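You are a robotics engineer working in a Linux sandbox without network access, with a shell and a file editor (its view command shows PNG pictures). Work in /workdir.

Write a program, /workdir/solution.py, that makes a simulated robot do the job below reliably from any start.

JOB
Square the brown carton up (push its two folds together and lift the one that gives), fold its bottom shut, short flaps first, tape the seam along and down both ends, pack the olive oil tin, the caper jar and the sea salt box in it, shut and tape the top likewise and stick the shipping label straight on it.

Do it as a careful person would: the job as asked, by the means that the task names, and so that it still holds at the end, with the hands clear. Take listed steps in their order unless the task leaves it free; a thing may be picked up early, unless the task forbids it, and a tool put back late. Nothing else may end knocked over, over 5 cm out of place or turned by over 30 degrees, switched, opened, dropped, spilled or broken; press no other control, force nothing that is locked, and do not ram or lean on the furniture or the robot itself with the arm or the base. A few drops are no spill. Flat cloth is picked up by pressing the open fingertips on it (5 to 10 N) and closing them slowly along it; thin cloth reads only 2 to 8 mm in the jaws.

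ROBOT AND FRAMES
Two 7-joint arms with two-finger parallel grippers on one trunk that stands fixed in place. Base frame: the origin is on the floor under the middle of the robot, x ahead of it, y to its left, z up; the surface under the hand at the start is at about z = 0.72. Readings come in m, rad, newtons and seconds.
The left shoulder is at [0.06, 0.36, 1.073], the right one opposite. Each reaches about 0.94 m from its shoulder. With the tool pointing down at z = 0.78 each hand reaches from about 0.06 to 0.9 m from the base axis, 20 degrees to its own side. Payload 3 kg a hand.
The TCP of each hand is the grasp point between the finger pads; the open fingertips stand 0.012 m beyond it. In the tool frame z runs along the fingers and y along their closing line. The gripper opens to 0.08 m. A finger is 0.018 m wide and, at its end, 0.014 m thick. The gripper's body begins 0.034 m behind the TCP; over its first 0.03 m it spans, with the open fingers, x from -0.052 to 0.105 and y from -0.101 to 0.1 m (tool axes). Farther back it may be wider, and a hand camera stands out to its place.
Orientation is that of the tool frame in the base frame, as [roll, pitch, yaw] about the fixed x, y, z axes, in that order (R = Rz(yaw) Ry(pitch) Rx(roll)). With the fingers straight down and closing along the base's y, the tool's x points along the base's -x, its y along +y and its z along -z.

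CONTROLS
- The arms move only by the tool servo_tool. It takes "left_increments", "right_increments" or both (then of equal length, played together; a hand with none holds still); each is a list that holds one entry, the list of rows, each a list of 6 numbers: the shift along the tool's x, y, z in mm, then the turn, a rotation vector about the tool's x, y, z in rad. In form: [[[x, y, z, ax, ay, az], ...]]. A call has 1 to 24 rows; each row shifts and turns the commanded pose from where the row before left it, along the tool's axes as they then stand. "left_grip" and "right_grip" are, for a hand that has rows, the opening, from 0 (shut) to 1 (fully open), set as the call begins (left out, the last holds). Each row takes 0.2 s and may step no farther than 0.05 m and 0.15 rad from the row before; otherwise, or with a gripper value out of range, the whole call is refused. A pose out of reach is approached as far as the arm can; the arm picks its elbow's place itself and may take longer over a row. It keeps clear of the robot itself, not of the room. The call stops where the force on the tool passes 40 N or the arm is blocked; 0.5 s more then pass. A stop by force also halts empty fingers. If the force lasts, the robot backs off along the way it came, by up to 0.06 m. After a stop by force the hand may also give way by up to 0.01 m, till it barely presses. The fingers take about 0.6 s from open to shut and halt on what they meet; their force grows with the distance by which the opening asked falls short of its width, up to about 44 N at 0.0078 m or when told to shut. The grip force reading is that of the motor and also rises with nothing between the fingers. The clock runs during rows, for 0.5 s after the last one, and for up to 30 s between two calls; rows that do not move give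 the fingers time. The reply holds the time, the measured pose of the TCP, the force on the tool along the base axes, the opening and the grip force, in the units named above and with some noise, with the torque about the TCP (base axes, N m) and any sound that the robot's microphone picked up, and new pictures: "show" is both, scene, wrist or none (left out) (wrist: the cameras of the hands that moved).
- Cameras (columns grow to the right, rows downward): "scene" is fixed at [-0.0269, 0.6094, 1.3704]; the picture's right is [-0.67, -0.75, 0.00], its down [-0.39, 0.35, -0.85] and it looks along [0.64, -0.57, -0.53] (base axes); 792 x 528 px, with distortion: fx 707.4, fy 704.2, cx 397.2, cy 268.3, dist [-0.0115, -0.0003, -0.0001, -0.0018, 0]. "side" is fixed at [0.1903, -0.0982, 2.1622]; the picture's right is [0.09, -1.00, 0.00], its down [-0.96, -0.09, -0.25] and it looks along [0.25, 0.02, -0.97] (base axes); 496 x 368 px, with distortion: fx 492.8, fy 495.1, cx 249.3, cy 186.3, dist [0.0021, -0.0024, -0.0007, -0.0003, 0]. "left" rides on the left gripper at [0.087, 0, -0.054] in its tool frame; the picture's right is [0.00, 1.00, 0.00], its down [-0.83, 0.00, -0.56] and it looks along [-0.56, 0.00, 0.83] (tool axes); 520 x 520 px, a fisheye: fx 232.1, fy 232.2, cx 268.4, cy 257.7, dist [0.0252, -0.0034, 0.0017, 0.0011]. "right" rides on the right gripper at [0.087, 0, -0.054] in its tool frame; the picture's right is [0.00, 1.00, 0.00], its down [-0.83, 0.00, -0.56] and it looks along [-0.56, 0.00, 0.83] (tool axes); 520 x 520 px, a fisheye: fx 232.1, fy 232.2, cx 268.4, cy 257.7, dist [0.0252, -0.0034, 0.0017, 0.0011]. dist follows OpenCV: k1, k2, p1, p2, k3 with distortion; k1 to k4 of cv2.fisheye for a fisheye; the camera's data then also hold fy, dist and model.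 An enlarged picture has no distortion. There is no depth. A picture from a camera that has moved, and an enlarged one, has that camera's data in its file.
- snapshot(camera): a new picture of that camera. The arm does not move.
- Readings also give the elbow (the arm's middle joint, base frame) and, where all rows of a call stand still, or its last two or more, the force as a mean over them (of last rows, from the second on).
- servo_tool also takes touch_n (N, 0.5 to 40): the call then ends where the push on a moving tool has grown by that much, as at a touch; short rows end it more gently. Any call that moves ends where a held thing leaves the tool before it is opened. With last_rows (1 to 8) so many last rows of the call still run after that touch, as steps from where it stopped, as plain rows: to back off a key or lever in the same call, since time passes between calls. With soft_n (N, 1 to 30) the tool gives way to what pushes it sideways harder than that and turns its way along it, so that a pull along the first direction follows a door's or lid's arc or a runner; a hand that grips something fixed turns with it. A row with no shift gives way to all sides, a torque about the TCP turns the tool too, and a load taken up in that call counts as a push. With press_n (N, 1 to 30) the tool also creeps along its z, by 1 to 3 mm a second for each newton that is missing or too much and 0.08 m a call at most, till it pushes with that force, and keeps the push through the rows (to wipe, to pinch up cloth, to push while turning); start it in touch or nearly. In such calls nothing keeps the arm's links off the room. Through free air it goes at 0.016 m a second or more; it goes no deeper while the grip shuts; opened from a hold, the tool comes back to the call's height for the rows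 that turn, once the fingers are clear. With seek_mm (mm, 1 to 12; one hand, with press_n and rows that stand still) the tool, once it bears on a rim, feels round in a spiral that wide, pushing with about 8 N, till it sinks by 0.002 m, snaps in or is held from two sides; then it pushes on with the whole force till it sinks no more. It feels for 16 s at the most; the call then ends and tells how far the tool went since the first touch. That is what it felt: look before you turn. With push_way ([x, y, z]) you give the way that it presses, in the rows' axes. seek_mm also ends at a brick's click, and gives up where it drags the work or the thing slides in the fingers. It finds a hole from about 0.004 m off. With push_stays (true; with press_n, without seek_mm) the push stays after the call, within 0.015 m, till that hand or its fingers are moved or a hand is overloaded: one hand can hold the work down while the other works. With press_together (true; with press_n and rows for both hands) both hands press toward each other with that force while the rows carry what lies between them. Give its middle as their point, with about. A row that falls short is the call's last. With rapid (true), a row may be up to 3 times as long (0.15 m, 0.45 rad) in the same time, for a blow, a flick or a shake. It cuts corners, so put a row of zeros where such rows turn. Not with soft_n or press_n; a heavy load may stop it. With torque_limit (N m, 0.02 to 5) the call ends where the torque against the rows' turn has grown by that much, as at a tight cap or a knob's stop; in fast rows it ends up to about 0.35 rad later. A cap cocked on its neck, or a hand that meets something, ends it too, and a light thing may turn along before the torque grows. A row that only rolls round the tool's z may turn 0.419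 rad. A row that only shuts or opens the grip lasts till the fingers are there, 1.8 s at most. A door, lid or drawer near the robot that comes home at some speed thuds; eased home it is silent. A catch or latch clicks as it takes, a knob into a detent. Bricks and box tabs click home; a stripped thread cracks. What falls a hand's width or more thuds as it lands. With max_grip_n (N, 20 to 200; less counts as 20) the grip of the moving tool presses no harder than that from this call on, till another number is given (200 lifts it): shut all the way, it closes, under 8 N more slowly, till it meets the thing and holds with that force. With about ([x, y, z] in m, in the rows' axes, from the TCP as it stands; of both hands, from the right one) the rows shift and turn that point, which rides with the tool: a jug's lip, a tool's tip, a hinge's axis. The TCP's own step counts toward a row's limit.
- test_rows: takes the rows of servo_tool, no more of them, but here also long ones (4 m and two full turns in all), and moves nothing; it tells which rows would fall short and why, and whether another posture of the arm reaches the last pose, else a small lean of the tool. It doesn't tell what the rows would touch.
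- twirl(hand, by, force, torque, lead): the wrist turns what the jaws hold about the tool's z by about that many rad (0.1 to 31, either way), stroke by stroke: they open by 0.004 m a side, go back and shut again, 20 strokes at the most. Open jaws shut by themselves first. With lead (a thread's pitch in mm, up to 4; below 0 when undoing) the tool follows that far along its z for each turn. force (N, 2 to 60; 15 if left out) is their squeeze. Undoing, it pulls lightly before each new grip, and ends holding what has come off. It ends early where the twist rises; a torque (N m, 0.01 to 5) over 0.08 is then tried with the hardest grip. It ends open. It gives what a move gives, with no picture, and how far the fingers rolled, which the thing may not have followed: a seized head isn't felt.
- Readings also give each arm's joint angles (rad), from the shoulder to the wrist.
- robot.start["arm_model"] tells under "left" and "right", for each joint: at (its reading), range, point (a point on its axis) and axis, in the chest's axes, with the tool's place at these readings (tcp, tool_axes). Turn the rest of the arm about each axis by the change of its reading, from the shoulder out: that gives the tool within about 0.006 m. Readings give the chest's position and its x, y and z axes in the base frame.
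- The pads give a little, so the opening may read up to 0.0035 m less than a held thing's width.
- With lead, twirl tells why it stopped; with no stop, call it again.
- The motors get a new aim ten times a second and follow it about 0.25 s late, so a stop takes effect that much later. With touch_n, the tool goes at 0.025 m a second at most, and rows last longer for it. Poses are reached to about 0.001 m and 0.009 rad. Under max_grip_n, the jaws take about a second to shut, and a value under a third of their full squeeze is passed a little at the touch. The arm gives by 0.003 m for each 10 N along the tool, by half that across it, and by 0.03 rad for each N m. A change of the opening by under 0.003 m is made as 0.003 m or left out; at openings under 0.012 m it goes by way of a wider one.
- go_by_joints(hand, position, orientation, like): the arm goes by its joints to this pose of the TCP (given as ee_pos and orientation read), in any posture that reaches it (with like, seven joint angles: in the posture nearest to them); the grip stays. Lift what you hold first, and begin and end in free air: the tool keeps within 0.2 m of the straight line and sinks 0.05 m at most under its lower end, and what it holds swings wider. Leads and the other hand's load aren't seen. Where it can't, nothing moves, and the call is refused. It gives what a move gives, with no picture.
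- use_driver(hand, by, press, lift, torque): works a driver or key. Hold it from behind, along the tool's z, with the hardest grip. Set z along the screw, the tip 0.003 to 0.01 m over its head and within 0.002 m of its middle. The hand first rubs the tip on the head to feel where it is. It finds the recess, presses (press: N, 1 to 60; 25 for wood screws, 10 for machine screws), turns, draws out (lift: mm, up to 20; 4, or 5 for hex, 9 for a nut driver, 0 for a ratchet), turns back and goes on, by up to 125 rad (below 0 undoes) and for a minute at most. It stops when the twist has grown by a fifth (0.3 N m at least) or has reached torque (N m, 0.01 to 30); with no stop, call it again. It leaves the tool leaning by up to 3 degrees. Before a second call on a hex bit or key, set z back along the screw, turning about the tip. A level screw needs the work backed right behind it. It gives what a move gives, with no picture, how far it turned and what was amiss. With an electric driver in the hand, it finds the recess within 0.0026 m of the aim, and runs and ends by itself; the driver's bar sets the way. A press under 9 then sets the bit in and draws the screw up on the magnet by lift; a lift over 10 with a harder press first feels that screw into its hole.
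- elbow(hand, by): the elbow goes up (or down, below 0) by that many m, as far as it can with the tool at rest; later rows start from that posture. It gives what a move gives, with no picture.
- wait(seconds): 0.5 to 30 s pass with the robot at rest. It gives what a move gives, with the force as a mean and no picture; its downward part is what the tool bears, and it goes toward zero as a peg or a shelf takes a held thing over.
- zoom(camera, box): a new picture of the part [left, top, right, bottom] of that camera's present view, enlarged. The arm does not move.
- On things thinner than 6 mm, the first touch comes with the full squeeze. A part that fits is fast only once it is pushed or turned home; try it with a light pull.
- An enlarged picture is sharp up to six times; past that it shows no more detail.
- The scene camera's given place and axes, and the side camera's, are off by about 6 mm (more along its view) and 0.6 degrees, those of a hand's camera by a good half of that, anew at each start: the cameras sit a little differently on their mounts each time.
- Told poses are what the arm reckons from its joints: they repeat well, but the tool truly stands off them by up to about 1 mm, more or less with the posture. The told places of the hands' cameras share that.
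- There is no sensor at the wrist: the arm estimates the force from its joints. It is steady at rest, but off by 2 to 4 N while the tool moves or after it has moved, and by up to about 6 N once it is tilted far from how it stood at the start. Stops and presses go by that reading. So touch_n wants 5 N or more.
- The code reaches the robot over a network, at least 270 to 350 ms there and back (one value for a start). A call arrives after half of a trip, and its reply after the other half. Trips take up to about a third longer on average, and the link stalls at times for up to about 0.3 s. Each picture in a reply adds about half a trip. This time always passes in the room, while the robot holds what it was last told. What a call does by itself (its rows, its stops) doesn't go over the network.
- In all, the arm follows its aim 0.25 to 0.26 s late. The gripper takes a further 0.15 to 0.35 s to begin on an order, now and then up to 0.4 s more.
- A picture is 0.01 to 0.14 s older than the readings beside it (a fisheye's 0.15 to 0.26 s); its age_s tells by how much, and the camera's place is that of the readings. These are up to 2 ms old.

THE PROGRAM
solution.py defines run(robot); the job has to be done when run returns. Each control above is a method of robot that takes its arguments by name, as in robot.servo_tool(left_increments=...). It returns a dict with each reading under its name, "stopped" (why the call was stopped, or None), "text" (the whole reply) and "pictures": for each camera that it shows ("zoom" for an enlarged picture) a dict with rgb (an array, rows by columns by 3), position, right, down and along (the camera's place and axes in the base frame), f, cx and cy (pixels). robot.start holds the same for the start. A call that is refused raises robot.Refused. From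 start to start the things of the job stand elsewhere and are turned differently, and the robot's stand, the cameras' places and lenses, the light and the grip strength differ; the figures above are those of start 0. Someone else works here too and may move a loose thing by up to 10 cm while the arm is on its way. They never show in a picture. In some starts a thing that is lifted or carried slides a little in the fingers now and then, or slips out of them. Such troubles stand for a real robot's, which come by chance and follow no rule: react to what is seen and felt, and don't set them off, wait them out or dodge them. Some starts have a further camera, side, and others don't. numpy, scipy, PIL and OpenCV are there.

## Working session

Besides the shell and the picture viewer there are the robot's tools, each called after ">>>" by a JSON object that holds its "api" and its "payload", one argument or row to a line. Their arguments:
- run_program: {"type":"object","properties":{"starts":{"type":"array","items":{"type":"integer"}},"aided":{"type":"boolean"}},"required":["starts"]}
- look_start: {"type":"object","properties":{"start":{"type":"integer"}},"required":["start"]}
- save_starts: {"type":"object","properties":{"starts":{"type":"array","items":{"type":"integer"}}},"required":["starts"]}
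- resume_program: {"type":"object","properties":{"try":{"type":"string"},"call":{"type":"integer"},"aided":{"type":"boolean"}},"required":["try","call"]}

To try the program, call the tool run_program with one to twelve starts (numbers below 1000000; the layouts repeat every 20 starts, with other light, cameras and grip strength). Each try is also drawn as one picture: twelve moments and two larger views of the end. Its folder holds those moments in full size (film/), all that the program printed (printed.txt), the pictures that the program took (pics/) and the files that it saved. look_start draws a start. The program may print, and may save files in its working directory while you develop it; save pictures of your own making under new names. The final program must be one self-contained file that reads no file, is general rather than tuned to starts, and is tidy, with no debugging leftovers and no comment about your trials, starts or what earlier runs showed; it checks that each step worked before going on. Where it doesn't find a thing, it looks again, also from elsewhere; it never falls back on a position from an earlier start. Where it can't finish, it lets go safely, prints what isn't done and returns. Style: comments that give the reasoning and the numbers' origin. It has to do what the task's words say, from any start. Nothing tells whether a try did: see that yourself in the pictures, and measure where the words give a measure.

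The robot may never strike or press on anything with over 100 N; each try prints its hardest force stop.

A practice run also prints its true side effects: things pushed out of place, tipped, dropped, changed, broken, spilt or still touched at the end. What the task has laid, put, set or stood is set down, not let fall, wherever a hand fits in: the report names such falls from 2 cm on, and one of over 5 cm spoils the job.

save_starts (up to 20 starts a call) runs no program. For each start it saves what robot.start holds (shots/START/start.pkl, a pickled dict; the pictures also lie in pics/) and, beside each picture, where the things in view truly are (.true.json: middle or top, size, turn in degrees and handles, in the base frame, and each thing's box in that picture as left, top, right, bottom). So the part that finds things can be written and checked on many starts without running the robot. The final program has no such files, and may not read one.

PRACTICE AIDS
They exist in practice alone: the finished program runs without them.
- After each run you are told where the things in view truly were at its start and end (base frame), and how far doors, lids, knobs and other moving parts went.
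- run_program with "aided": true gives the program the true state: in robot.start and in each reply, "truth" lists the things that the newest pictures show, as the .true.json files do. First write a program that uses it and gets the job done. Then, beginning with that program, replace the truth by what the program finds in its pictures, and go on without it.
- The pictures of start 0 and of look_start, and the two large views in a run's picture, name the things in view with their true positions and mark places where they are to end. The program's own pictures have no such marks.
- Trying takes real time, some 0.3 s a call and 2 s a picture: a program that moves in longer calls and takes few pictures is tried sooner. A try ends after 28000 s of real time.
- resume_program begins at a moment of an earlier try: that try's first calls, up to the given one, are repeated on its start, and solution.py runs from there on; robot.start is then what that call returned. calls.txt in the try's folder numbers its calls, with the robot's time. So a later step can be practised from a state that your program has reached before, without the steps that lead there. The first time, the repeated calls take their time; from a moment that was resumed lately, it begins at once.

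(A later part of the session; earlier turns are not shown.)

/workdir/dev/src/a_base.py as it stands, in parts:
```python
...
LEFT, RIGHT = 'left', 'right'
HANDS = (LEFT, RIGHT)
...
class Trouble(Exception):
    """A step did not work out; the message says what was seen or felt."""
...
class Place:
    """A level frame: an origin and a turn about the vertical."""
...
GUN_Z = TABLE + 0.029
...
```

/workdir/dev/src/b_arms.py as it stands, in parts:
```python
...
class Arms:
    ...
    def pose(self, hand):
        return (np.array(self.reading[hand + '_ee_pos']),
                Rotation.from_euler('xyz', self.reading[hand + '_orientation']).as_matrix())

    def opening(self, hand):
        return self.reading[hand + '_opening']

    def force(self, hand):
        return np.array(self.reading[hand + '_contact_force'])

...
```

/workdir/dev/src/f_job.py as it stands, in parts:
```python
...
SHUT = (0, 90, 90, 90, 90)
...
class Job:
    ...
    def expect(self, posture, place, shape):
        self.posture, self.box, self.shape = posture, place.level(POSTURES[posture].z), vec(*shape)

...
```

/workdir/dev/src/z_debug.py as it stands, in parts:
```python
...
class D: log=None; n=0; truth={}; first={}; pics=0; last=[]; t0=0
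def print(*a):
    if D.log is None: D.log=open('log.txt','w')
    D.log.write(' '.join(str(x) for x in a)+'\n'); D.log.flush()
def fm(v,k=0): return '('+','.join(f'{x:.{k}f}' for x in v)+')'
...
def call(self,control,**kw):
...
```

```bash
cd /workdir/dev; cat p5.py | head -60; (timeout 560 python p5.py 0 1 2 3 4 5 6 7 8 9 > /tmp/p5a.txt 2>&1 & timeout 560 python p5.py 10 11 12 13 14 15 16 17 18 19 > /tmp/p5b.txt 2>&1; wait); cut -c1-260 /tmp/p5a.txt /tmp/p5b.txt
```

```text
exec(open("p4.py").read().split("\nif __name__")[0])
class Dry(Job):
    def __init__(s,i): s.clouds=CL; s.room,flat=room_of(i); s.expect('lying',flat,[2]); s.log=f'{i:2d} '
    def cleared(s,planner,*a):
        room=s.room; room.stuck=set()
        while True:
            plan=planner(room,*a)
            if plan.choice is None: raise Trouble(planner.__name__)
            for n in plan.blocking:
                if not s.set_aside(n,plan.points): room.stuck.add(n); s.log+=f'[stuck {n[-3:]}]'; break
            else:
                g=min((v,k) for k,v in room.gaps(plan.points,room.solids()).items() if not(planner is plan_pick and k==a[0])) if plan.points is not None else (1,'')
                s.log+=planner.__name__[5:8]+(fp(plan.choice) if planner in(plan_squaring,plan_labelling,plan_pick) else '')+(f'<{g[1][-4:]}{g[0]*1000:.0f}>' if g[0]<0.01 else '')+' '
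                return plan.choice
    def set_aside(s,n,needed):
        grip=plan_pick(s.room,n,s.carton_solid(),False).choice
        spot=grip and plan_parking(s.room,n,grip,s.carton_solid(),needed,s.wanted,s.top).choice
        if spot: s.log+=f'[{n[-3:]}>{fp(spot)}]'; s.room.goods[n]=spot
        return spot
    def run(s):
        room=s.room; b=plan_bottom(room,CL); s.station=b.choice
        t=plan_top(room,CL); s.top=t.choice; s.wanted=np.vstack([b.points,t.points,plan_short_flaps(room,CL,s.station).points,plan_clamping(room,CL,s.station).points])
        g=s.cleared(plan_squaring,CL,s.box)
        if g.apart(s.box)>.001 or abs(g.yaw-s.box.yaw)>1: s.cleared(plan_sliding,s.box,g)
        s.expect('lying',g.shifted(0,-SQUARE_DRIFT),[59])
        s.expect('upended',s.cleared(plan_short_flaps,CL,s.station),[0]*5)
        s.expect('upended',s.cleared(plan_bottom,CL),[0,90,90,90,90])
        s.expect('upended',s.cleared(plan_clamping,CL,s.box),[0,90,90,90,90])
        s.expect('on end',s.cleared(plan_on_end,CL,s.box),[0]*4)
        s.top=s.cleared(plan_top,CL)
        for n in GOODS:
            if crowding(room,n,room.goods[n],s.top)>8 and not s.set_aside(n,sweep(CL.top,s.top)()): s.log+='(later '+n[-3:]+')'
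        s.expect('upright',s.top,[0,0,-77,0,-77]); s.carton_solid=lambda:open_carton(s.top)
        for n in GOODS:
            if plan_pick(room,n,s.carton_solid(),True).choice is None:
                if not s.set_aside(n,dots(s.carton_blocks())): raise Trouble('no pick '+n)
            s.cleared(plan_pick,n,s.carton_solid(),True); del room.goods[n]
        s.cleared(plan_labelling,CL,s.box)
if __name__=='__main__':
  for i in map(int,sys.argv[1:]):
    d=Dry(i); t=time.time()
    try: d.run()
    except Trouble as e: d.log+='FAIL '+str(e)
    print(d.log,'%.0fs'%(time.time()-t),flush=True)
{'name': 'red tape gun', 'centre': [0.643, -0.25, 0.747], 'size': [0.307, 0.125, 0.058], 'yaw': -99.0, 'tilt': 176, 'foot_top_z': [0.707, 0.788], 'handles': [[0.675, -0.161, 0.741]]} ['brown carton', 'brown carton back bottom flap', 'brown carton back top flap
[[ 0.694 -0.157 79.992  0.084  0.037]
 [ 0.644 -0.269 78.111  0.06   0.022]]
[[ 0.696 -0.154 79.38   0.091  0.034]
 [ 0.639 -0.269 78.69   0.054  0.02 ]]
[[ 0.703 -0.176 77.905  0.041  0.025]
 [ 0.638 -0.264 77.735  0.054  0.02 ]]
[[ 0.706 -0.155 78.232  0.103  0.031]
 [ 0.643 -0.273 78.69   0.058  0.021]]
 0 squ(470,-40,-16)< tin10> sli sho bot cla on_ top pic(180, -15, 0) pic(30, 16, 0) pic(180, 0, 0) lab(460,-133,42)  12s
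 1 [tin>(389,143,225)]squ(463,-88,-12) sli sho bot cla on_ top pic(0, -15, 0) pic(75, 16, 0) pic(180, 0, 0) lab(461,-253,3)  21s
 2 squ(453,-45,-2) sli sho bot cla on_ top [box>(795,243,65)]pic(0, -15, 0) pic(30, 16, 0) pic(0, 0, 0) lab(482,-177,38)  9s
 3 [jar>(599,46,0)]squ(481,-207,-18) sli sho bot cla on_ top [box>(764,46,-100)][jar>(644,46,0)]pic(180, -15, 0) pic(75, 16, 0) pic(180, 0, 0) lab(464,-265,0)  22s
 4 squ(476,-33,-15)< tin9> sli sho bot cla on_ top pic(0, -15, 0) pic(60, 16, 0) pic(180, 0, 0) lab(516,-210,46)  19s
 5 squ(472,-112,-10) sli sho bot cla on_ top pic(180, -15, 0) pic(30, 16, 0) pic(0, 0, 0) lab(455,-209,2)  7s
 6 [jar>(695,95,0)]squ(490,-19,-20)< tin10> sli sho bot cla on_ top pic(180, -15, 0) pic(75, 16, 0) pic(0, 0, 0) lab(513,-204,43)  18s
 7 [jar>(542,112,-45)]squ(437,-157,-15)< tin10> sli sho bot cla on_ top pic(180, -15, 0) pic(120, 16, 0) pic(180, 0, 0) lab(493,-284,1)  16s
 8 [jar>(739,107,-135)]squ(449,-5,-18)< box10> sli sho bot cla on_ top pic(180, -15, 0)<lids8> pic(165, 16, 0) pic(0, 0, -15) lab(422,-154,10)  21s
 9 [jar>(375,-32,-90)]squ(470,-225,-20) sli sho bot cla on_ top [jar>(360,13,-90)]pic(180, -15, 0) pic(180, 16, 0) pic(180, 0, 0) lab(422,-288,-18)  18s
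{'name': 'red tape gun', 'centre': [0.643, -0.25, 0.747], 'size': [0.307, 0.125, 0.058], 'yaw': -99.0, 'tilt': 176, 'foot_top_z': [0.707, 0.788], 'handles': [[0.675, -0.161, 0.741]]} ['brown carton', 'brown carton back bottom flap', 'brown carton back top flap
[[ 0.694 -0.157 79.992  0.084  0.037]
 [ 0.644 -0.269 78.111  0.06   0.022]]
[[ 0.696 -0.154 79.38   0.091  0.034]
 [ 0.639 -0.269 78.69   0.054  0.02 ]]
[[ 0.703 -0.176 77.905  0.041  0.025]
 [ 0.638 -0.264 77.735  0.054  0.02 ]]
[[ 0.706 -0.155 78.232  0.103  0.031]
 [ 0.643 -0.273 78.69   0.058  0.021]]
10 [tin>(664,204,-119)][box>(754,129,-108)]squ(413,21,-7)<roll7> sli sho bot cla on_ top pic(180, -15, 0) pic(165, 16, 0) pic(180, 0, 0) lab(396,-193,3)  31s
11 squ(433,-168,-11)< tin10> sli sho bot cla on_ top pic(0, -15, 0) pic(75, 16, 0) pic(0, 0, 0) lab(493,-284,1)  12s
12 [tin>(280,131,57)]squ(422,-34,-5) sli sho bot cla on_ top pic(180, -15, 0) pic(75, 16, 0) pic(0, 0, 0)<lids8> lab(541,-183,53)  22s
13 squ(448,-118,-6) sli sho bot cla on_ top pic(180, -15, 0)< box8> pic(165, 16, 0) pic(180, 0, 0) lab(447,-233,6)  11s
14 squ(473,-71,-10)<roll8> sli sho bot cla on_ top< jar10> [tin>(490,149,-114)][jar>(340,89,0)]pic(0, -15, 0) pic(75, 16, 0) pic(180, 0, 0) lab(413,-214,-1)  31s
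15 squ(521,-103,-15) sli sho bot cla on_ top [box>(629,10,68)]pic(180, -15, 0) pic(75, 16, 0) pic(0, 0, 0) lab(507,20,-4)  6s
16 squ(478,-262,-26)< jar7> sli sho bot cla on_ top<eder6> pic(0, -15, 0) pic(165, 16, 0) pic(180, 0, 0) lab(474,-268,3)  8s
17 [jar>(512,100,0)]squ(490,-143,-23) sli sho bot cla on_ top pic(0, -15, 0) pic(75, 16, 0) pic(180, 0, 0) lab(456,-249,2)  16s
18 squ(418,-111,-12)< tin4> sli sho bot cla on_ top<abel6> [jar>(518,162,-45)]pic(180, -15, 0) pic(120, 16, 0) pic(180, 0, 15)<eder8> lab(419,-184,-2)  16s
19 [tin>(428,145,211)]squ(487,-98,-8) sli sho bot cla on_ top pic(180, -15, 0) pic(30, 16, 0) pic(0, 0, 0) lab(532,-277,27)  15s
```

```bash
cd /workdir/dev; sed -n '/^\[5\]/,$p' /workdir/runs/079_start104/log.txt | head -24 | cut -c1-200; ls /workdir/runs/079_start104 | grep -v "^v" | tr '\n' ' '; sed -n 150,175p /workdir/runs/079_start104/calls.txt | cut -c1-120
```

```text
[5] shutting and taping the bottom #101 t218
  hover v105l (0.1,0.2) -0.0 a0.71 b0.03
  #120 see (444,-134,44.5) d(-8,2) (2,90,90,90,90) a0.78 e(0.4,2.0,0.0)max2.6 dyaw0.5 kbf=90 fbf=90 ftf=4 lbf=90 lw=88 rbf=90
  find_gun gun (511,-389,6.8) e(1.0,1.0,0.8)
  refit v126r (511,-389,6.7) e(1.0,0.9,0.7) a0.75 d0.6
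  refit v128r (512,-389,6.7) e(2.3,0.8,0.7) a0.73 d1.4
  gun lifted handle (-16.1,1.3,-1.0) centre (84.6,18.1,-0.4) ff30 o22.0
  #151 servo heard: snap
  gun after handle (-15.0,0.2,-1.5) centre (85.1,16.7,-0.8) ff30 o22.0
  #158 servo heard: thud | stopped in row 7 (right hand): the held thing left the tool; the commanded pose is now the measured one
shutting and taping the bottom: stopped in row 7 (right hand): the held thing left the tool; the commanded pose is now the measured one
  TROUBLE2 #158 shut_and_tape:2212 put_gun:2140 go:416 move:405 
  #167 see (439,-120,52.4) d(-5,14) (3,12,0,10,-3) a0.44 e(0.4,0.6,0.0)max1.5 dyaw0.4 kbf=90 fbf=90 lbf=90 lw=88 rbf=90
  #167 see (420,-126,-25.8) d(-9,-7) (12,-13,4,9,16) a0.11 e(-19.1,-5.3,0.0)max60.3 dyaw12.2 kbf=90 fbf=90 lbf=90 lw=88 rbf=90
  #167 see (441,-120,67.1) d(-3,-16) (14,10,0,3,10) a0.13 e(1.9,0.7,0.0)max29.3 dyaw15.1 kbf=90 fbf=90 lbf=90 lw=88 rbf=90
  #167 see (431,-118,73.5) d(2,1) (20,2,5,2,4) a0.09 e(-7.9,2.6,0.0)max47.8 dyaw21.5 kbf=90 fbf=90 lbf=90 lw=88 rbf=90
  #167 see (439,-119,52.6) d(-5,15) (2,77,1,79,-3) a0.49 e(0.3,1.6,0.0)max2.6 dyaw0.6 kbf=90 fbf=90 lbf=90 lw=88 rbf=90
  #167 see (416,-115,-52.2) d(2,-11) (-9,75,-11,112,8) a0.12 e(-22.8,6.0,0.0)max55.5 dyaw-14.2 kbf=90 fbf=90 lbf=90 lw=88 rbf=90
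  #167 see (439,-119,52.8) d(-5,-0) (2,77,1,79,-3) a0.49 e(0.3,1.6,0.0)max2.9 dyaw0.8 kbf=90 fbf=90 lbf=90 lw=88 rbf=90
  #167 see (422,-100,73.3) d(-7,4) (-5,84,7,67,-3) a0.12 e(-17.1,21.2,0.0)max65.7 dyaw21.3 kbf=90 fbf=90 lbf=90 lw=88 rbf=90
  #167 see (439,-119,52.6) d(-5,15) (2,79,48,83,52) a0.58 e(0.2,1.7,0.0)max2.7 dyaw0.6 kbf=90 fbf=90 lbf=90 lw=88 rbf=90
  #167 see (403,-133,-39.5) d(-11,-13) (-1,77,47,106,47) a0.16 e(-4.5,-14.4,0.0)max69.7 dyaw-1.5 kbf=90 fbf=90 lbf=90 lw=88 rbf=90
  #167 see (439,-119,52.8) d(-5,-0) (2,79,48,83,52) a0.58 e(0.2,1.7,0.0)max3.0 dyaw0.8 kbf=90 fbf=90 lbf=90 lw=88 rbf=90
  #167 see (419,-111,73.2) d(-10,8) (3,88,56,79,56) a0.16 e(-20.1,9.7,0.0)max61.9 dyaw21.2 kbf=90 fbf=90 lbf=90 lw=88 rbf=90
calls.txt film film.png fits.txt log.txt pics printed.txt q.txt solution.py state0.pkl state1.pkl state2.pkl state3.pkl state4.pkl state5.pkl y1_left.png y1_right.png y1_scene.png y2_left.png y2_right.png y2_scene.png y3_left.png y3_right.png y3_scene.png y4_left.png y4_right.png y4_scene.png y5_left.png y5_right.png y5_scene.png z_left.png z_right.png z_scene.png 150 358.7 s servo_tool
151 360.6 s servo_tool
152 362.8 s servo_tool
153 366.4 s servo_tool
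154 367.9 s servo_tool
155 368.2 s snapshot
156 370.1 s servo_tool
157 372.4 s go_by_joints
158 374.4 s servo_tool
159 374.7 s snapshot
160 375.2 s snapshot
161 375.7 s snapshot
162 377.9 s servo_tool
163 381.6 s go_by_joints
164 384.8 s go_by_joints
165 386.8 s go_by_joints
166 387.1 s snapshot
167 387.6 s snapshot
168 393.0 s go_by_joints
169 394.5 s go_by_joints
170 394.9 s snapshot
171 395.4 s snapshot
172 398.3 s go_by_joints
173 400.4 s servo_tool
174 400.8 s snapshot
175 401.3 s snapshot
```

```bash
cd /workdir/dev; cat > x2.py <<'E'
_st=Job.shut_and_tape
def shut_and_tape(self):
    if not getattr(self,'_x',0):
        self._x=1; self.arms.aim={h:self.arms.pose(h) for h in HANDS}; self.arms.wide=True; D.n=158
        self.expect('upended',Place(.439,-.12,52),SHUT); self.room.gun=Place(.512,-.389,6.7,GUN_Z); self.gun_astray=True; self.put_back=self.put_gun
        raise Trouble('slipped')
    return _st(self)
Job.shut_and_tape=shut_and_tape
_fg=Job.fetch_gun
def fetch_gun(self):
    mv=self.arms.move
    def move(**k):
        r=mv(**k); p=self.arms.call('snapshot',camera='scene'); cv2.imwrite(f'f{D.n}.png',p['pictures']['scene']['rgb'][...,::-1])
        t=[t for t in p.get('truth',[]) if t['name']=='red tape gun']
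        print('  f',D.n,fm(self.arms.pose(RIGHT)[0]*1000),'o%.1f'%(self.arms.opening(RIGHT)*1000),fm(self.arms.force(RIGHT)),t and (t[0]['centre'],t[0]['yaw'],t[0]['tilt'],t[0].get('handles'))); return r
    self.arms.move=move
    try: _fg(self)
    finally: del self.arms.move
Job.fetch_gun=fetch_gun
E
./B 079_start104 5 last=6 x2.py
```

```text
resume 079_start104 call 101
```

>>> {"api": "resume_program", "payload": {
  "try": "079_start104",
  "call": 158,
  "aided": true
}}

```text
start 104: the program ran to its end; ended at 463 s after 52 calls; force stops 0; side effects: none; picture: runs/080_start104/film.png
truly, at the start (base frame, m): brown carton middle [0.552, -0.033, 0.722], turned -95.0 degrees; olive oil tin middle [0.421, 0.143, 0.74], turned -178.0 degrees; brown carton inside top [0.508, -0.029, 0.793], turned -95.0 degrees; caper jar middle [0.358, 0.236, 0.753], turned 135.0 degrees; sea salt box middle [0.583, 0.157, 0.74], turned -43.0 degrees; shipping label middle [0.704, 0.077, 0.795], turned -69.0 degrees; brown carton back top flap middle [0.626, -0.18, 0.731], turned to 0.0 degrees (shut 90.0, open 0.0); brown carton back wall middle [0.54, -0.173, 0.731], turned to 178.0 degrees (shut 90.0, open 0.0); green lid middle [0.463, 0.365, 0.732], turned -90.0 degrees; red tape gun middle [0.594, -0.363, 0.749], turned 6.0 degrees; black lid middle [0.378, 0.365, 0.732], turned -90.0 degrees; oregano pot middle [0.463, 0.44, 0.743], turned -90.0 degrees; pepper pot middle [0.378, 0.44, 0.743], turned -90.0 degrees; blue lid middle [0.548, 0.365, 0.732], turned -90.0 degrees; brown carton back bottom flap middle [0.454, -0.165, 0.731], turned to 0.0 degrees (shut 90.0, open 0.0); carton leaflet middle [0.885, -0.221, 0.853], turned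 -90.0 degrees
truly, at the end (base frame, m): brown carton middle [0.382, -0.076, 0.841], turned -128.0 degrees; olive oil tin middle [0.421, 0.143, 0.74], turned -178.0 degrees; brown carton inside top [0.438, -0.12, 0.886], turned -128.0 degrees; caper jar middle [0.358, 0.236, 0.753], turned 135.0 degrees; sea salt box middle [0.583, 0.157, 0.74], turned -43.0 degrees; shipping label middle [0.704, 0.077, 0.795], turned -69.0 degrees; red tape gun middle [0.603, -0.359, 0.749], turned 7.0 degrees; brown carton back wall middle [0.492, -0.169, 0.841], turned to 92.3 degrees (shut 90.0, open 0.0); brown carton back bottom flap middle [0.463, -0.147, 0.892], turned to 90.3 degrees (shut 90.0, open 0.0); brown carton right bottom flap middle [0.394, -0.179, 0.888], turned to 90.0 degrees (shut 90.0, open 0.0); brown carton right wall middle [0.371, -0.207, 0.841], turned to 87.7 degrees (shut 90.0, open 0.0); brown carton back top flap middle [0.491, -0.168, 0.755], turned to 0.7 degrees (shut 90.0, open 0.0); brown carton right top flap middle [0.371, -0.207, 0.759], turned to -0.0 degrees (shut 90.0, open 0.0); brown carton front bottom flap middle [0.41, -0.098, 0.892], turned to 90.3 degrees (shut 90.0, open 0.0); brown carton left bottom flap middle [0.479, -0.066, 0.888], turned to 90.0 degrees (shut 90.0, open 0.0); brown carton left wall middle [0.502, -0.038, 0.841], turned to 87.7 degrees (shut 90.0, open 0.0)
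truly, parts that move: brown carton back top flap turns from 90 (shut) to 0 (open) degrees: 0 at the start, -1.8 to 1.5 on the way, 0.7 at the end; brown carton back wall turns from 90 (shut) to 0 (open) degrees: 178 at the start, 82 to 178 on the way, 92.3 at the end; brown carton back bottom flap turns from 90 (shut) to 0 (open) degrees: 0 at the start, -1.4 to 90.4 on the way, 90.3 at the end; brown carton left bottom flap turns from 90 (shut) to 0 (open) degrees: 0 at the start, 0 to 137.8 on the way, 90 at the end; brown carton front bottom flap turns from 90 (shut) to 0 (open) degrees: 0 at the start, -0.5 to 90.4 on the way, 90.3 at the end; brown carton left wall turns from 90 (shut) to 0 (open) degrees: 2 at the start, 2 to 98 on the way, 87.7 at the end; brown carton left top flap turns from 90 (shut) to 0 (open) degrees: 0 at the start, 0 to 0 on the way, 0 at the end; brown carton front top flap turns from 90 (shut) to 0 (open) degrees: 0 at the start, 0 to 4.4 on the way, 1.5 at the end
```

```bash
cd /workdir/dev; grep -v " see \|hover" /workdir/runs/080_start104/log.txt | cut -c1-200; ./M @80_104 4 400 'f*.png' 
```

```text
[5] shutting and taping the bottom #102 t376
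shutting and taping the bottom: slipped
  TROUBLE1 #158 shut_and_tape:2577 
  tape (1.000,0.064,0.066) v174l
  f 177 (399,-300,1052) o40.1 (-1,-1,2) []
  f 180 (399,-300,1100) o40.1 (-2,-1,1) []
  find_gun gun None 
  find_overturned_gun gun (672,-170,-98.2) e(1.9,2.9,0.8)
  f 184 (572,-373,1100) o40.1 (-1,-2,0) ([0.641, -0.25, 0.747], -99.0, 176, [[0.673, -0.161, 0.741]])
  f 186 (678,-126,1038) o40.1 (-1,-3,1) ([0.643, -0.25, 0.747], -99.0, 175, [[0.675, -0.161, 0.741]])
  f 188 (678,-125,828) o40.1 (-2,0,2) ([0.645, -0.25, 0.748], -99.0, 174, [[0.676, -0.161, 0.741]])
  #189 moved red tape gun (639,-250,747)->(645,-250,748) yaw-99.0 tilt174
  refit v189r (675,-173,-99.3) e(5.3,-0.4,-0.3) a0.69 d3.0
  f 191 (681,-128,778) o40.1 (-2,1,1) ([0.645, -0.25, 0.748], -99.0, 174, [[0.677, -0.161, 0.741]])
  #192 servo the right forearm leant on something, up to 6 N
  f 193 (682,-128,738) o40.1 (-1,0,3) ([0.647, -0.25, 0.748], -99.0, 174, [[0.679, -0.161, 0.741]])
  #194 servo the right forearm leant on something, up to 7 N
  f 195 (681,-128,738) o22.0 (1,0,3) ([0.644, -0.249, 0.748], -99.0, 176, [[0.675, -0.159, 0.742]])
  #196 servo the right forearm leant on something, up to 6 N
  f 198 (681,-128,1037) o22.0 (-0,-0,-3) ([0.657, -0.159, 0.907], -99.0, 106, [[0.679, -0.137, 0.997]])
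  f 200 (654,-371,1100) o22.0 (0,0,-2) ([0.652, -0.354, 0.965], -146.0, 90, [[0.655, -0.371, 1.058]])
  f 203 (467,-394,750) o22.0 (-2,-0,5) ([0.604, -0.359, 0.751], 7.0, 3, [[0.513, -0.387, 0.746]])
  f 205 (468,-394,751) o40.1 (0,-1,-0) ([0.603, -0.359, 0.749], 7.0, 0, [[0.512, -0.388, 0.749]])
  f 207 (467,-394,1100) o40.1 (-1,-2,1) ([0.603, -0.359, 0.749], 7.0, 0, [[0.512, -0.388, 0.749]])
  #209 moved red tape gun (645,-250,748)->(603,-359,749) yaw7.0 tilt0
  find_gun gun (522,-385,7.7) e(3.3,1.3,0.7)
DONE t462Traceback (most recent call last):
  File "/workdir/dev/./M", line 17, in <module>
    cv2.imwrite('/tmp/a.jpg',np.vstack(rows),[1,90])
                             ~~~~~~~~~^^^^^^
    return _nx.concatenate(arrs, 0, dtype=dtype, casting=casting)
           ~~~~~~~~~~~~~~~^^^^^^^^^^^^^^^^^^^^^^^^^^^^^^^^^^^^^^^
ValueError: need at least one array to concatenate
```

View /tmp/a.jpg

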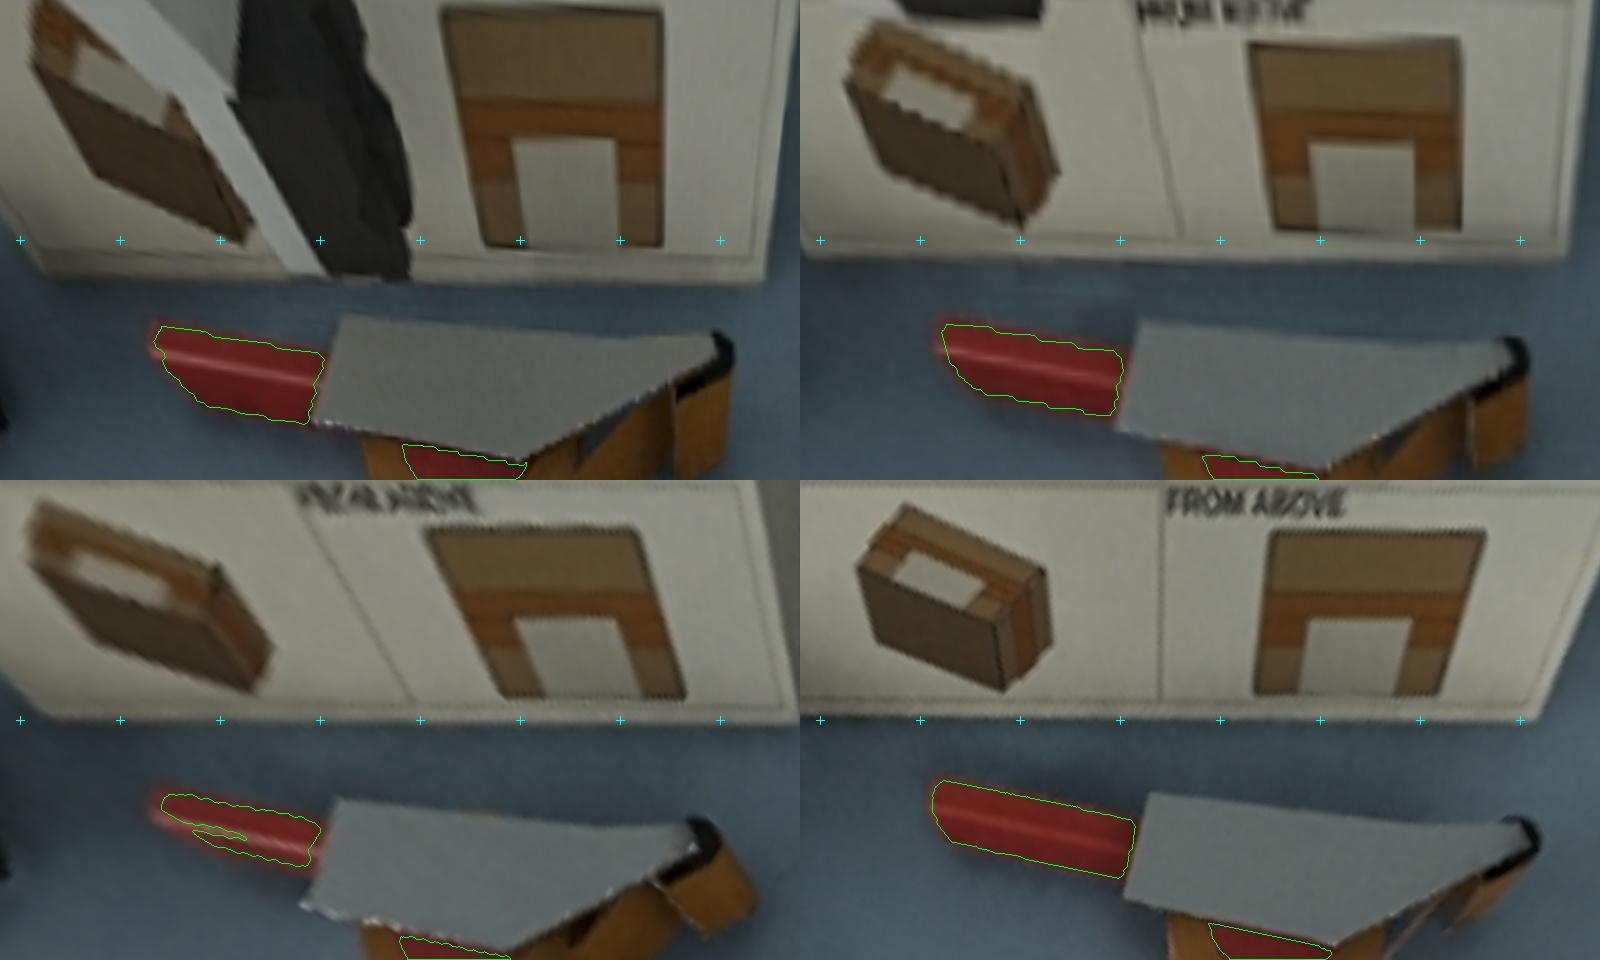

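```bash
cd /workdir/dev; ./B
```

```text
(no output)
```

>>> {"api": "run_program", "payload": {
  "starts": [124,129,130,132,134,136,137,138,139,121,122,125],
  "aided": true
}}

```text
start 124: the program ran to its end; ended at 947 s after 393 calls; force stops 0; side effects: none; picture: runs/081_start124/film.png
truly, at the start (base frame, m): brown carton middle [0.552, -0.034, 0.722], turned -95.0 degrees; olive oil tin middle [0.421, 0.143, 0.74], turned -178.0 degrees; brown carton inside top [0.508, -0.03, 0.793], turned -95.0 degrees; caper jar middle [0.358, 0.236, 0.753], turned 135.0 degrees; sea salt box middle [0.583, 0.157, 0.74], turned -43.0 degrees; shipping label middle [0.704, 0.076, 0.795], turned -69.0 degrees; brown carton back wall middle [0.54, -0.173, 0.731], turned to 178.0 degrees (shut 90.0, open 0.0); brown carton back bottom flap middle [0.454, -0.165, 0.731], turned to 0.0 degrees (shut 90.0, open 0.0); brown carton front bottom flap middle [0.466, -0.026, 0.722], turned to 0.0 degrees (shut 90.0, open 0.0); brown carton left wall middle [0.556, 0.001, 0.728], turned to 2.0 degrees (shut 90.0, open 0.0); brown carton left bottom flap middle [0.473, 0.009, 0.728], turned to 0.0 degrees (shut 90.0, open 0.0); brown carton right wall middle [0.537, -0.208, 0.724], turned to 2.0 degrees (shut 90.0, open 0.0); brown carton right bottom flap middle [0.455, -0.2, 0.724], turned to -0.0 degrees (shut 90.0, open 0.0); brown carton back top flap middle [0.626, -0.181, 0.731], turned to 0.0 degrees (shut 90.0, open 0.0); brown carton front top flap middle [0.638, -0.041, 0.722], turned to 0.0 degrees (shut 90.0, open 0.0); brown carton left top flap middle [0.638, -0.006, 0.728], turned to 0.0 degrees (shut 90.0, open 0.0)
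truly, at the end (base frame, m): brown carton middle [0.395, -0.085, 0.841], turned -136.0 degrees; olive oil tin middle [0.421, 0.143, 0.74], turned -178.0 degrees; brown carton inside top [0.444, -0.137, 0.886], turned -136.0 degrees; caper jar middle [0.358, 0.236, 0.753], turned 135.0 degrees; sea salt box middle [0.583, 0.157, 0.74], turned -43.0 degrees; shipping label middle [0.704, 0.076, 0.795], turned -69.0 degrees; brown carton left bottom flap middle [0.494, -0.089, 0.888], turned to 90.0 degrees (shut 90.0, open 0.0); brown carton right bottom flap middle [0.392, -0.188, 0.888], turned to 90.0 degrees (shut 90.0, open 0.0); brown carton front bottom flap middle [0.42, -0.111, 0.892], turned to 90.3 degrees (shut 90.0, open 0.0); brown carton back bottom flap middle [0.466, -0.166, 0.892], turned to 90.3 degrees (shut 90.0, open 0.0); brown carton left wall middle [0.52, -0.065, 0.841], turned to 88.1 degrees (shut 90.0, open 0.0); brown carton right wall middle [0.365, -0.212, 0.841], turned to 88.1 degrees (shut 90.0, open 0.0); brown carton back wall middle [0.491, -0.192, 0.841], turned to 91.9 degrees (shut 90.0, open 0.0); brown carton left top flap middle [0.52, -0.065, 0.759], turned to 0.0 degrees (shut 90.0, open 0.0); brown carton right top flap middle [0.365, -0.212, 0.759], turned to -0.0 degrees (shut 90.0, open 0.0); brown carton front top flap middle [0.395, -0.085, 0.755], turned to 0.7 degrees (shut 90.0, open 0.0)
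truly, parts that move: brown carton back wall turns from 90 (shut) to 0 (open) degrees: 178 at the start, 81.1 to 178 on the way, 91.9 at the end; brown carton back bottom flap turns from 90 (shut) to 0 (open) degrees: 0 at the start, -1.4 to 90.3 on the way, 90.3 at the end; brown carton front bottom flap turns from 90 (shut) to 0 (open) degrees: 0 at the start, 0 to 90.3 on the way, 90.3 at the end; brown carton left wall turns from 90 (shut) to 0 (open) degrees: 2 at the start, 2 to 98.9 on the way, 88.1 at the end; brown carton left bottom flap turns from 90 (shut) to 0 (open) degrees: 0 at the start, 0 to 146.2 on the way, 90 at the end; brown carton right wall turns from 90 (shut) to 0 (open) degrees: 2 at the start, 2 to 98.9 on the way, 88.1 at the end; brown carton right bottom flap turns from 90 (shut) to 0 (open) degrees: -0 at the start, -0 to 138.6 on the way, 90 at the end; brown carton back top flap turns from 90 (shut) to 0 (open) degrees: 0 at the start, -1.9 to 2.4 on the way, 1.5 at the end

start 129: the program ran to its end; ended at 804 s after 383 calls; force stops 0; side effects: olive oil tin was let fall 2 cm into its place; picture: runs/081_start129/film.png
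truly, at the start (base frame, m): brown carton middle [0.468, -0.225, 0.722], turned -90.0 degrees; olive oil tin middle [0.466, 0.073, 0.74], turned -25.0 degrees; brown carton inside top [0.423, -0.225, 0.793], turned -90.0 degrees; caper jar middle [0.403, -0.058, 0.753], turned 127.0 degrees; sea salt box middle [0.663, 0.035, 0.74], turned 92.0 degrees; shipping label middle [0.693, -0.145, 0.795], turned -90.0 degrees; green lid middle [0.463, 0.165, 0.732], turned -90.0 degrees; blue lid middle [0.548, 0.165, 0.732], turned -90.0 degrees; oregano pot middle [0.463, 0.24, 0.743], turned -90.0 degrees; salt pot middle [0.548, 0.24, 0.743], turned -90.0 degrees; oil cruet middle [0.633, 0.24, 0.767], turned -90.0 degrees; yellow stopper middle [0.633, 0.165, 0.733], turned -90.0 degrees; black lid middle [0.378, 0.165, 0.732], turned -90.0 degrees; pepper pot middle [0.378, 0.24, 0.743], turned -90.0 degrees; brown carton back wall middle [0.468, -0.365, 0.731], turned to 178.0 degrees (shut 90.0, open 0.0); brown carton back bottom flap middle [0.382, -0.365, 0.731], turned to 0.0 degrees (shut 90.0, open 0.0)
truly, at the end (base frame, m): brown carton middle [0.399, -0.15, 0.772], turned 44.0 degrees; olive oil tin middle [0.466, -0.186, 0.746], turned -136.0 degrees; brown carton inside top [0.449, -0.202, 0.728], turned 44.0 degrees; caper jar middle [0.388, -0.045, 0.753], turned 83.0 degrees; sea salt box middle [0.663, 0.035, 0.74], turned 92.0 degrees; shipping label middle [0.693, -0.145, 0.795], turned -90.0 degrees; brown carton front top flap middle [0.375, -0.125, 0.831], turned to -77.7 degrees (shut 90.0, open 0.0); brown carton right top flap middle [0.528, -0.127, 0.855], turned to -0.9 degrees (shut 90.0, open 0.0); red tape gun middle [0.502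, -0.574, 0.749], turned 11.0 degrees; brown carton left top flap middle [0.373, -0.275, 0.855], turned to 0.0 degrees (shut 90.0, open 0.0); brown carton right wall middle [0.527, -0.128, 0.772], turned to 88.5 degrees (shut 90.0, open 0.0); black lid middle [0.378, 0.165, 0.732], turned -90.0 degrees; green lid middle [0.463, 0.165, 0.732], turned -90.0 degrees; brown carton back top flap middle [0.524, -0.277, 0.833], turned to -73.9 degrees (shut 90.0, open 0.0); brown carton front bottom flap middle [0.424, -0.176, 0.722], turned to 90.1 degrees (shut 90.0, open 0.0); brown carton left wall middle [0.373, -0.275, 0.772], turned to 88.5 degrees (shut 90.0, open 0.0)
truly, parts that move: brown carton back wall turns from 90 (shut) to 0 (open) degrees: 178 at the start, 81.8 to 178 on the way, 91.5 at the end; brown carton back bottom flap turns from 90 (shut) to 0 (open) degrees: 0 at the start, -1.3 to 90.3 on the way, 90.1 at the end; brown carton back top flap turns from 90 (shut) to 0 (open) degrees: 0 at the start, -138.3 to 1.3 on the way, -73.9 at the end; brown carton right top flap turns from 90 (shut) to 0 (open) degrees: -0 at the start, -3.9 to 1.4 on the way, -0.9 at the end; brown carton right wall turns from 90 (shut) to 0 (open) degrees: 2 at the start, 2 to 98.2 on the way, 88.5 at the end; brown carton right bottom flap turns from 90 (shut) to 0 (open) degrees: -0 at the start, -0 to 151.3 on the way, 89.7 at the end; brown carton front top flap turns from 90 (shut) to 0 (open) degrees: 0 at the start, -145.4 to 4.1 on the way, -77.7 at the end; brown carton left top flap turns from 90 (shut) to 0 (open) degrees: 0 at the start, 0 to 0 on the way, 0 at the end

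start 130: the program ran to its end; ended at 1320 s after 556 calls; force stops 1, the hardest at 47 N; side effects: none; picture: runs/081_start130/film.png
truly, at the start (base frame, m): brown carton middle [0.37, -0.022, 0.722], turned -97.0 degrees; olive oil tin middle [0.323, 0.198, 0.74], turned -58.0 degrees; brown carton inside top [0.325, -0.017, 0.793], turned -97.0 degrees; caper jar middle [0.515, 0.251, 0.753], turned 34.0 degrees; sea salt box middle [0.532, 0.127, 0.74], turned 140.0 degrees; shipping label middle [0.607, -0.014, 0.795], turned -85.0 degrees; brown carton back top flap middle [0.438, -0.172, 0.731], turned to 0.0 degrees (shut 90.0, open 0.0); brown carton right top flap middle [0.43, -0.206, 0.724], turned to -0.0 degrees (shut 90.0, open 0.0); label feeder middle [0.633, -0.012, 0.757], turned -85.0 degrees; brown carton front top flap middle [0.455, -0.033, 0.722], turned to 0.0 degrees (shut 90.0, open 0.0); red tape gun middle [0.44, -0.367, 0.749], turned 13.0 degrees; brown carton back wall middle [0.353, -0.161, 0.731], turned to 178.0 degrees (shut 90.0, open 0.0); brown carton left top flap middle [0.456, 0.002, 0.728], turned to 0.0 degrees (shut 90.0, open 0.0); brown carton right wall middle [0.348, -0.196, 0.724], turned to 2.0 degrees (shut 90.0, open 0.0); blue lid middle [0.498, 0.365, 0.732], turned -90.0 degrees; carton leaflet middle [0.819, -0.252, 0.853], turned -89.0 degrees
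truly, at the end (base frame, m): brown carton middle [0.372, -0.115, 0.772], turned 1.0 degrees; olive oil tin middle [0.397, -0.186, 0.746], turned 180.0 degrees; brown carton inside top [0.373, -0.187, 0.728], turned 1.0 degrees; caper jar middle [0.302, -0.188, 0.76], turned -41.0 degrees; sea salt box middle [0.379, -0.183, 0.786], turned 0.0 degrees; shipping label middle [0.374, -0.151, 0.825], turned -89.0 degrees; brown carton back top flap middle [0.375, -0.223, 0.823], turned to 90.2 degrees (shut 90.0, open 0.0); brown carton front top flap middle [0.372, -0.151, 0.823], turned to 90.2 degrees (shut 90.0, open 0.0); brown carton left top flap middle [0.303, -0.188, 0.819], turned to 89.9 degrees (shut 90.0, open 0.0); brown carton right top flap middle [0.445, -0.186, 0.819], turned to 89.9 degrees (shut 90.0, open 0.0); brown carton back wall middle [0.376, -0.259, 0.772], turned to 90.9 degrees (shut 90.0, open 0.0); brown carton left wall middle [0.267, -0.189, 0.772], turned to 89.1 degrees (shut 90.0, open 0.0); brown carton right wall middle [0.481, -0.186, 0.772], turned to 89.1 degrees (shut 90.0, open 0.0); red tape gun middle [0.449, -0.365, 0.749], turned 15.0 degrees; brown carton left bottom flap middle [0.303, -0.188, 0.725], turned to 89.7 degrees (shut 90.0, open 0.0); brown carton back bottom flap middle [0.375, -0.223, 0.722], turned to 90.0 degrees (shut 90.0, open 0.0)
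truly, parts that move: brown carton back top flap turns from 90 (shut) to 0 (open) degrees: 0 at the start, -139.1 to 90.4 on the way, 90.2 at the end; brown carton right top flap turns from 90 (shut) to 0 (open) degrees: -0 at the start, -3.8 to 97 on the way, 89.9 at the end; brown carton front top flap turns from 90 (shut) to 0 (open) degrees: 0 at the start, -146.1 to 90.3 on the way, 90.2 at the end; brown carton back wall turns from 90 (shut) to 0 (open) degrees: 178 at the start, 80.9 to 178 on the way, 90.9 at the end; brown carton left top flap turns from 90 (shut) to 0 (open) degrees: 0 at the start, -3.2 to 107.8 on the way, 89.9 at the end; brown carton right wall turns from 90 (shut) to 0 (open) degrees: 2 at the start, 2 to 99.1 on the way, 89.1 at the end; brown carton left bottom flap turns from 90 (shut) to 0 (open) degrees: 0 at the start, 0 to 143 on the way, 89.7 at the end; brown carton front bottom flap turns from 90 (shut) to 0 (open) degrees: 0 at the start, -0.2 to 90.3 on the way, 90 at the end

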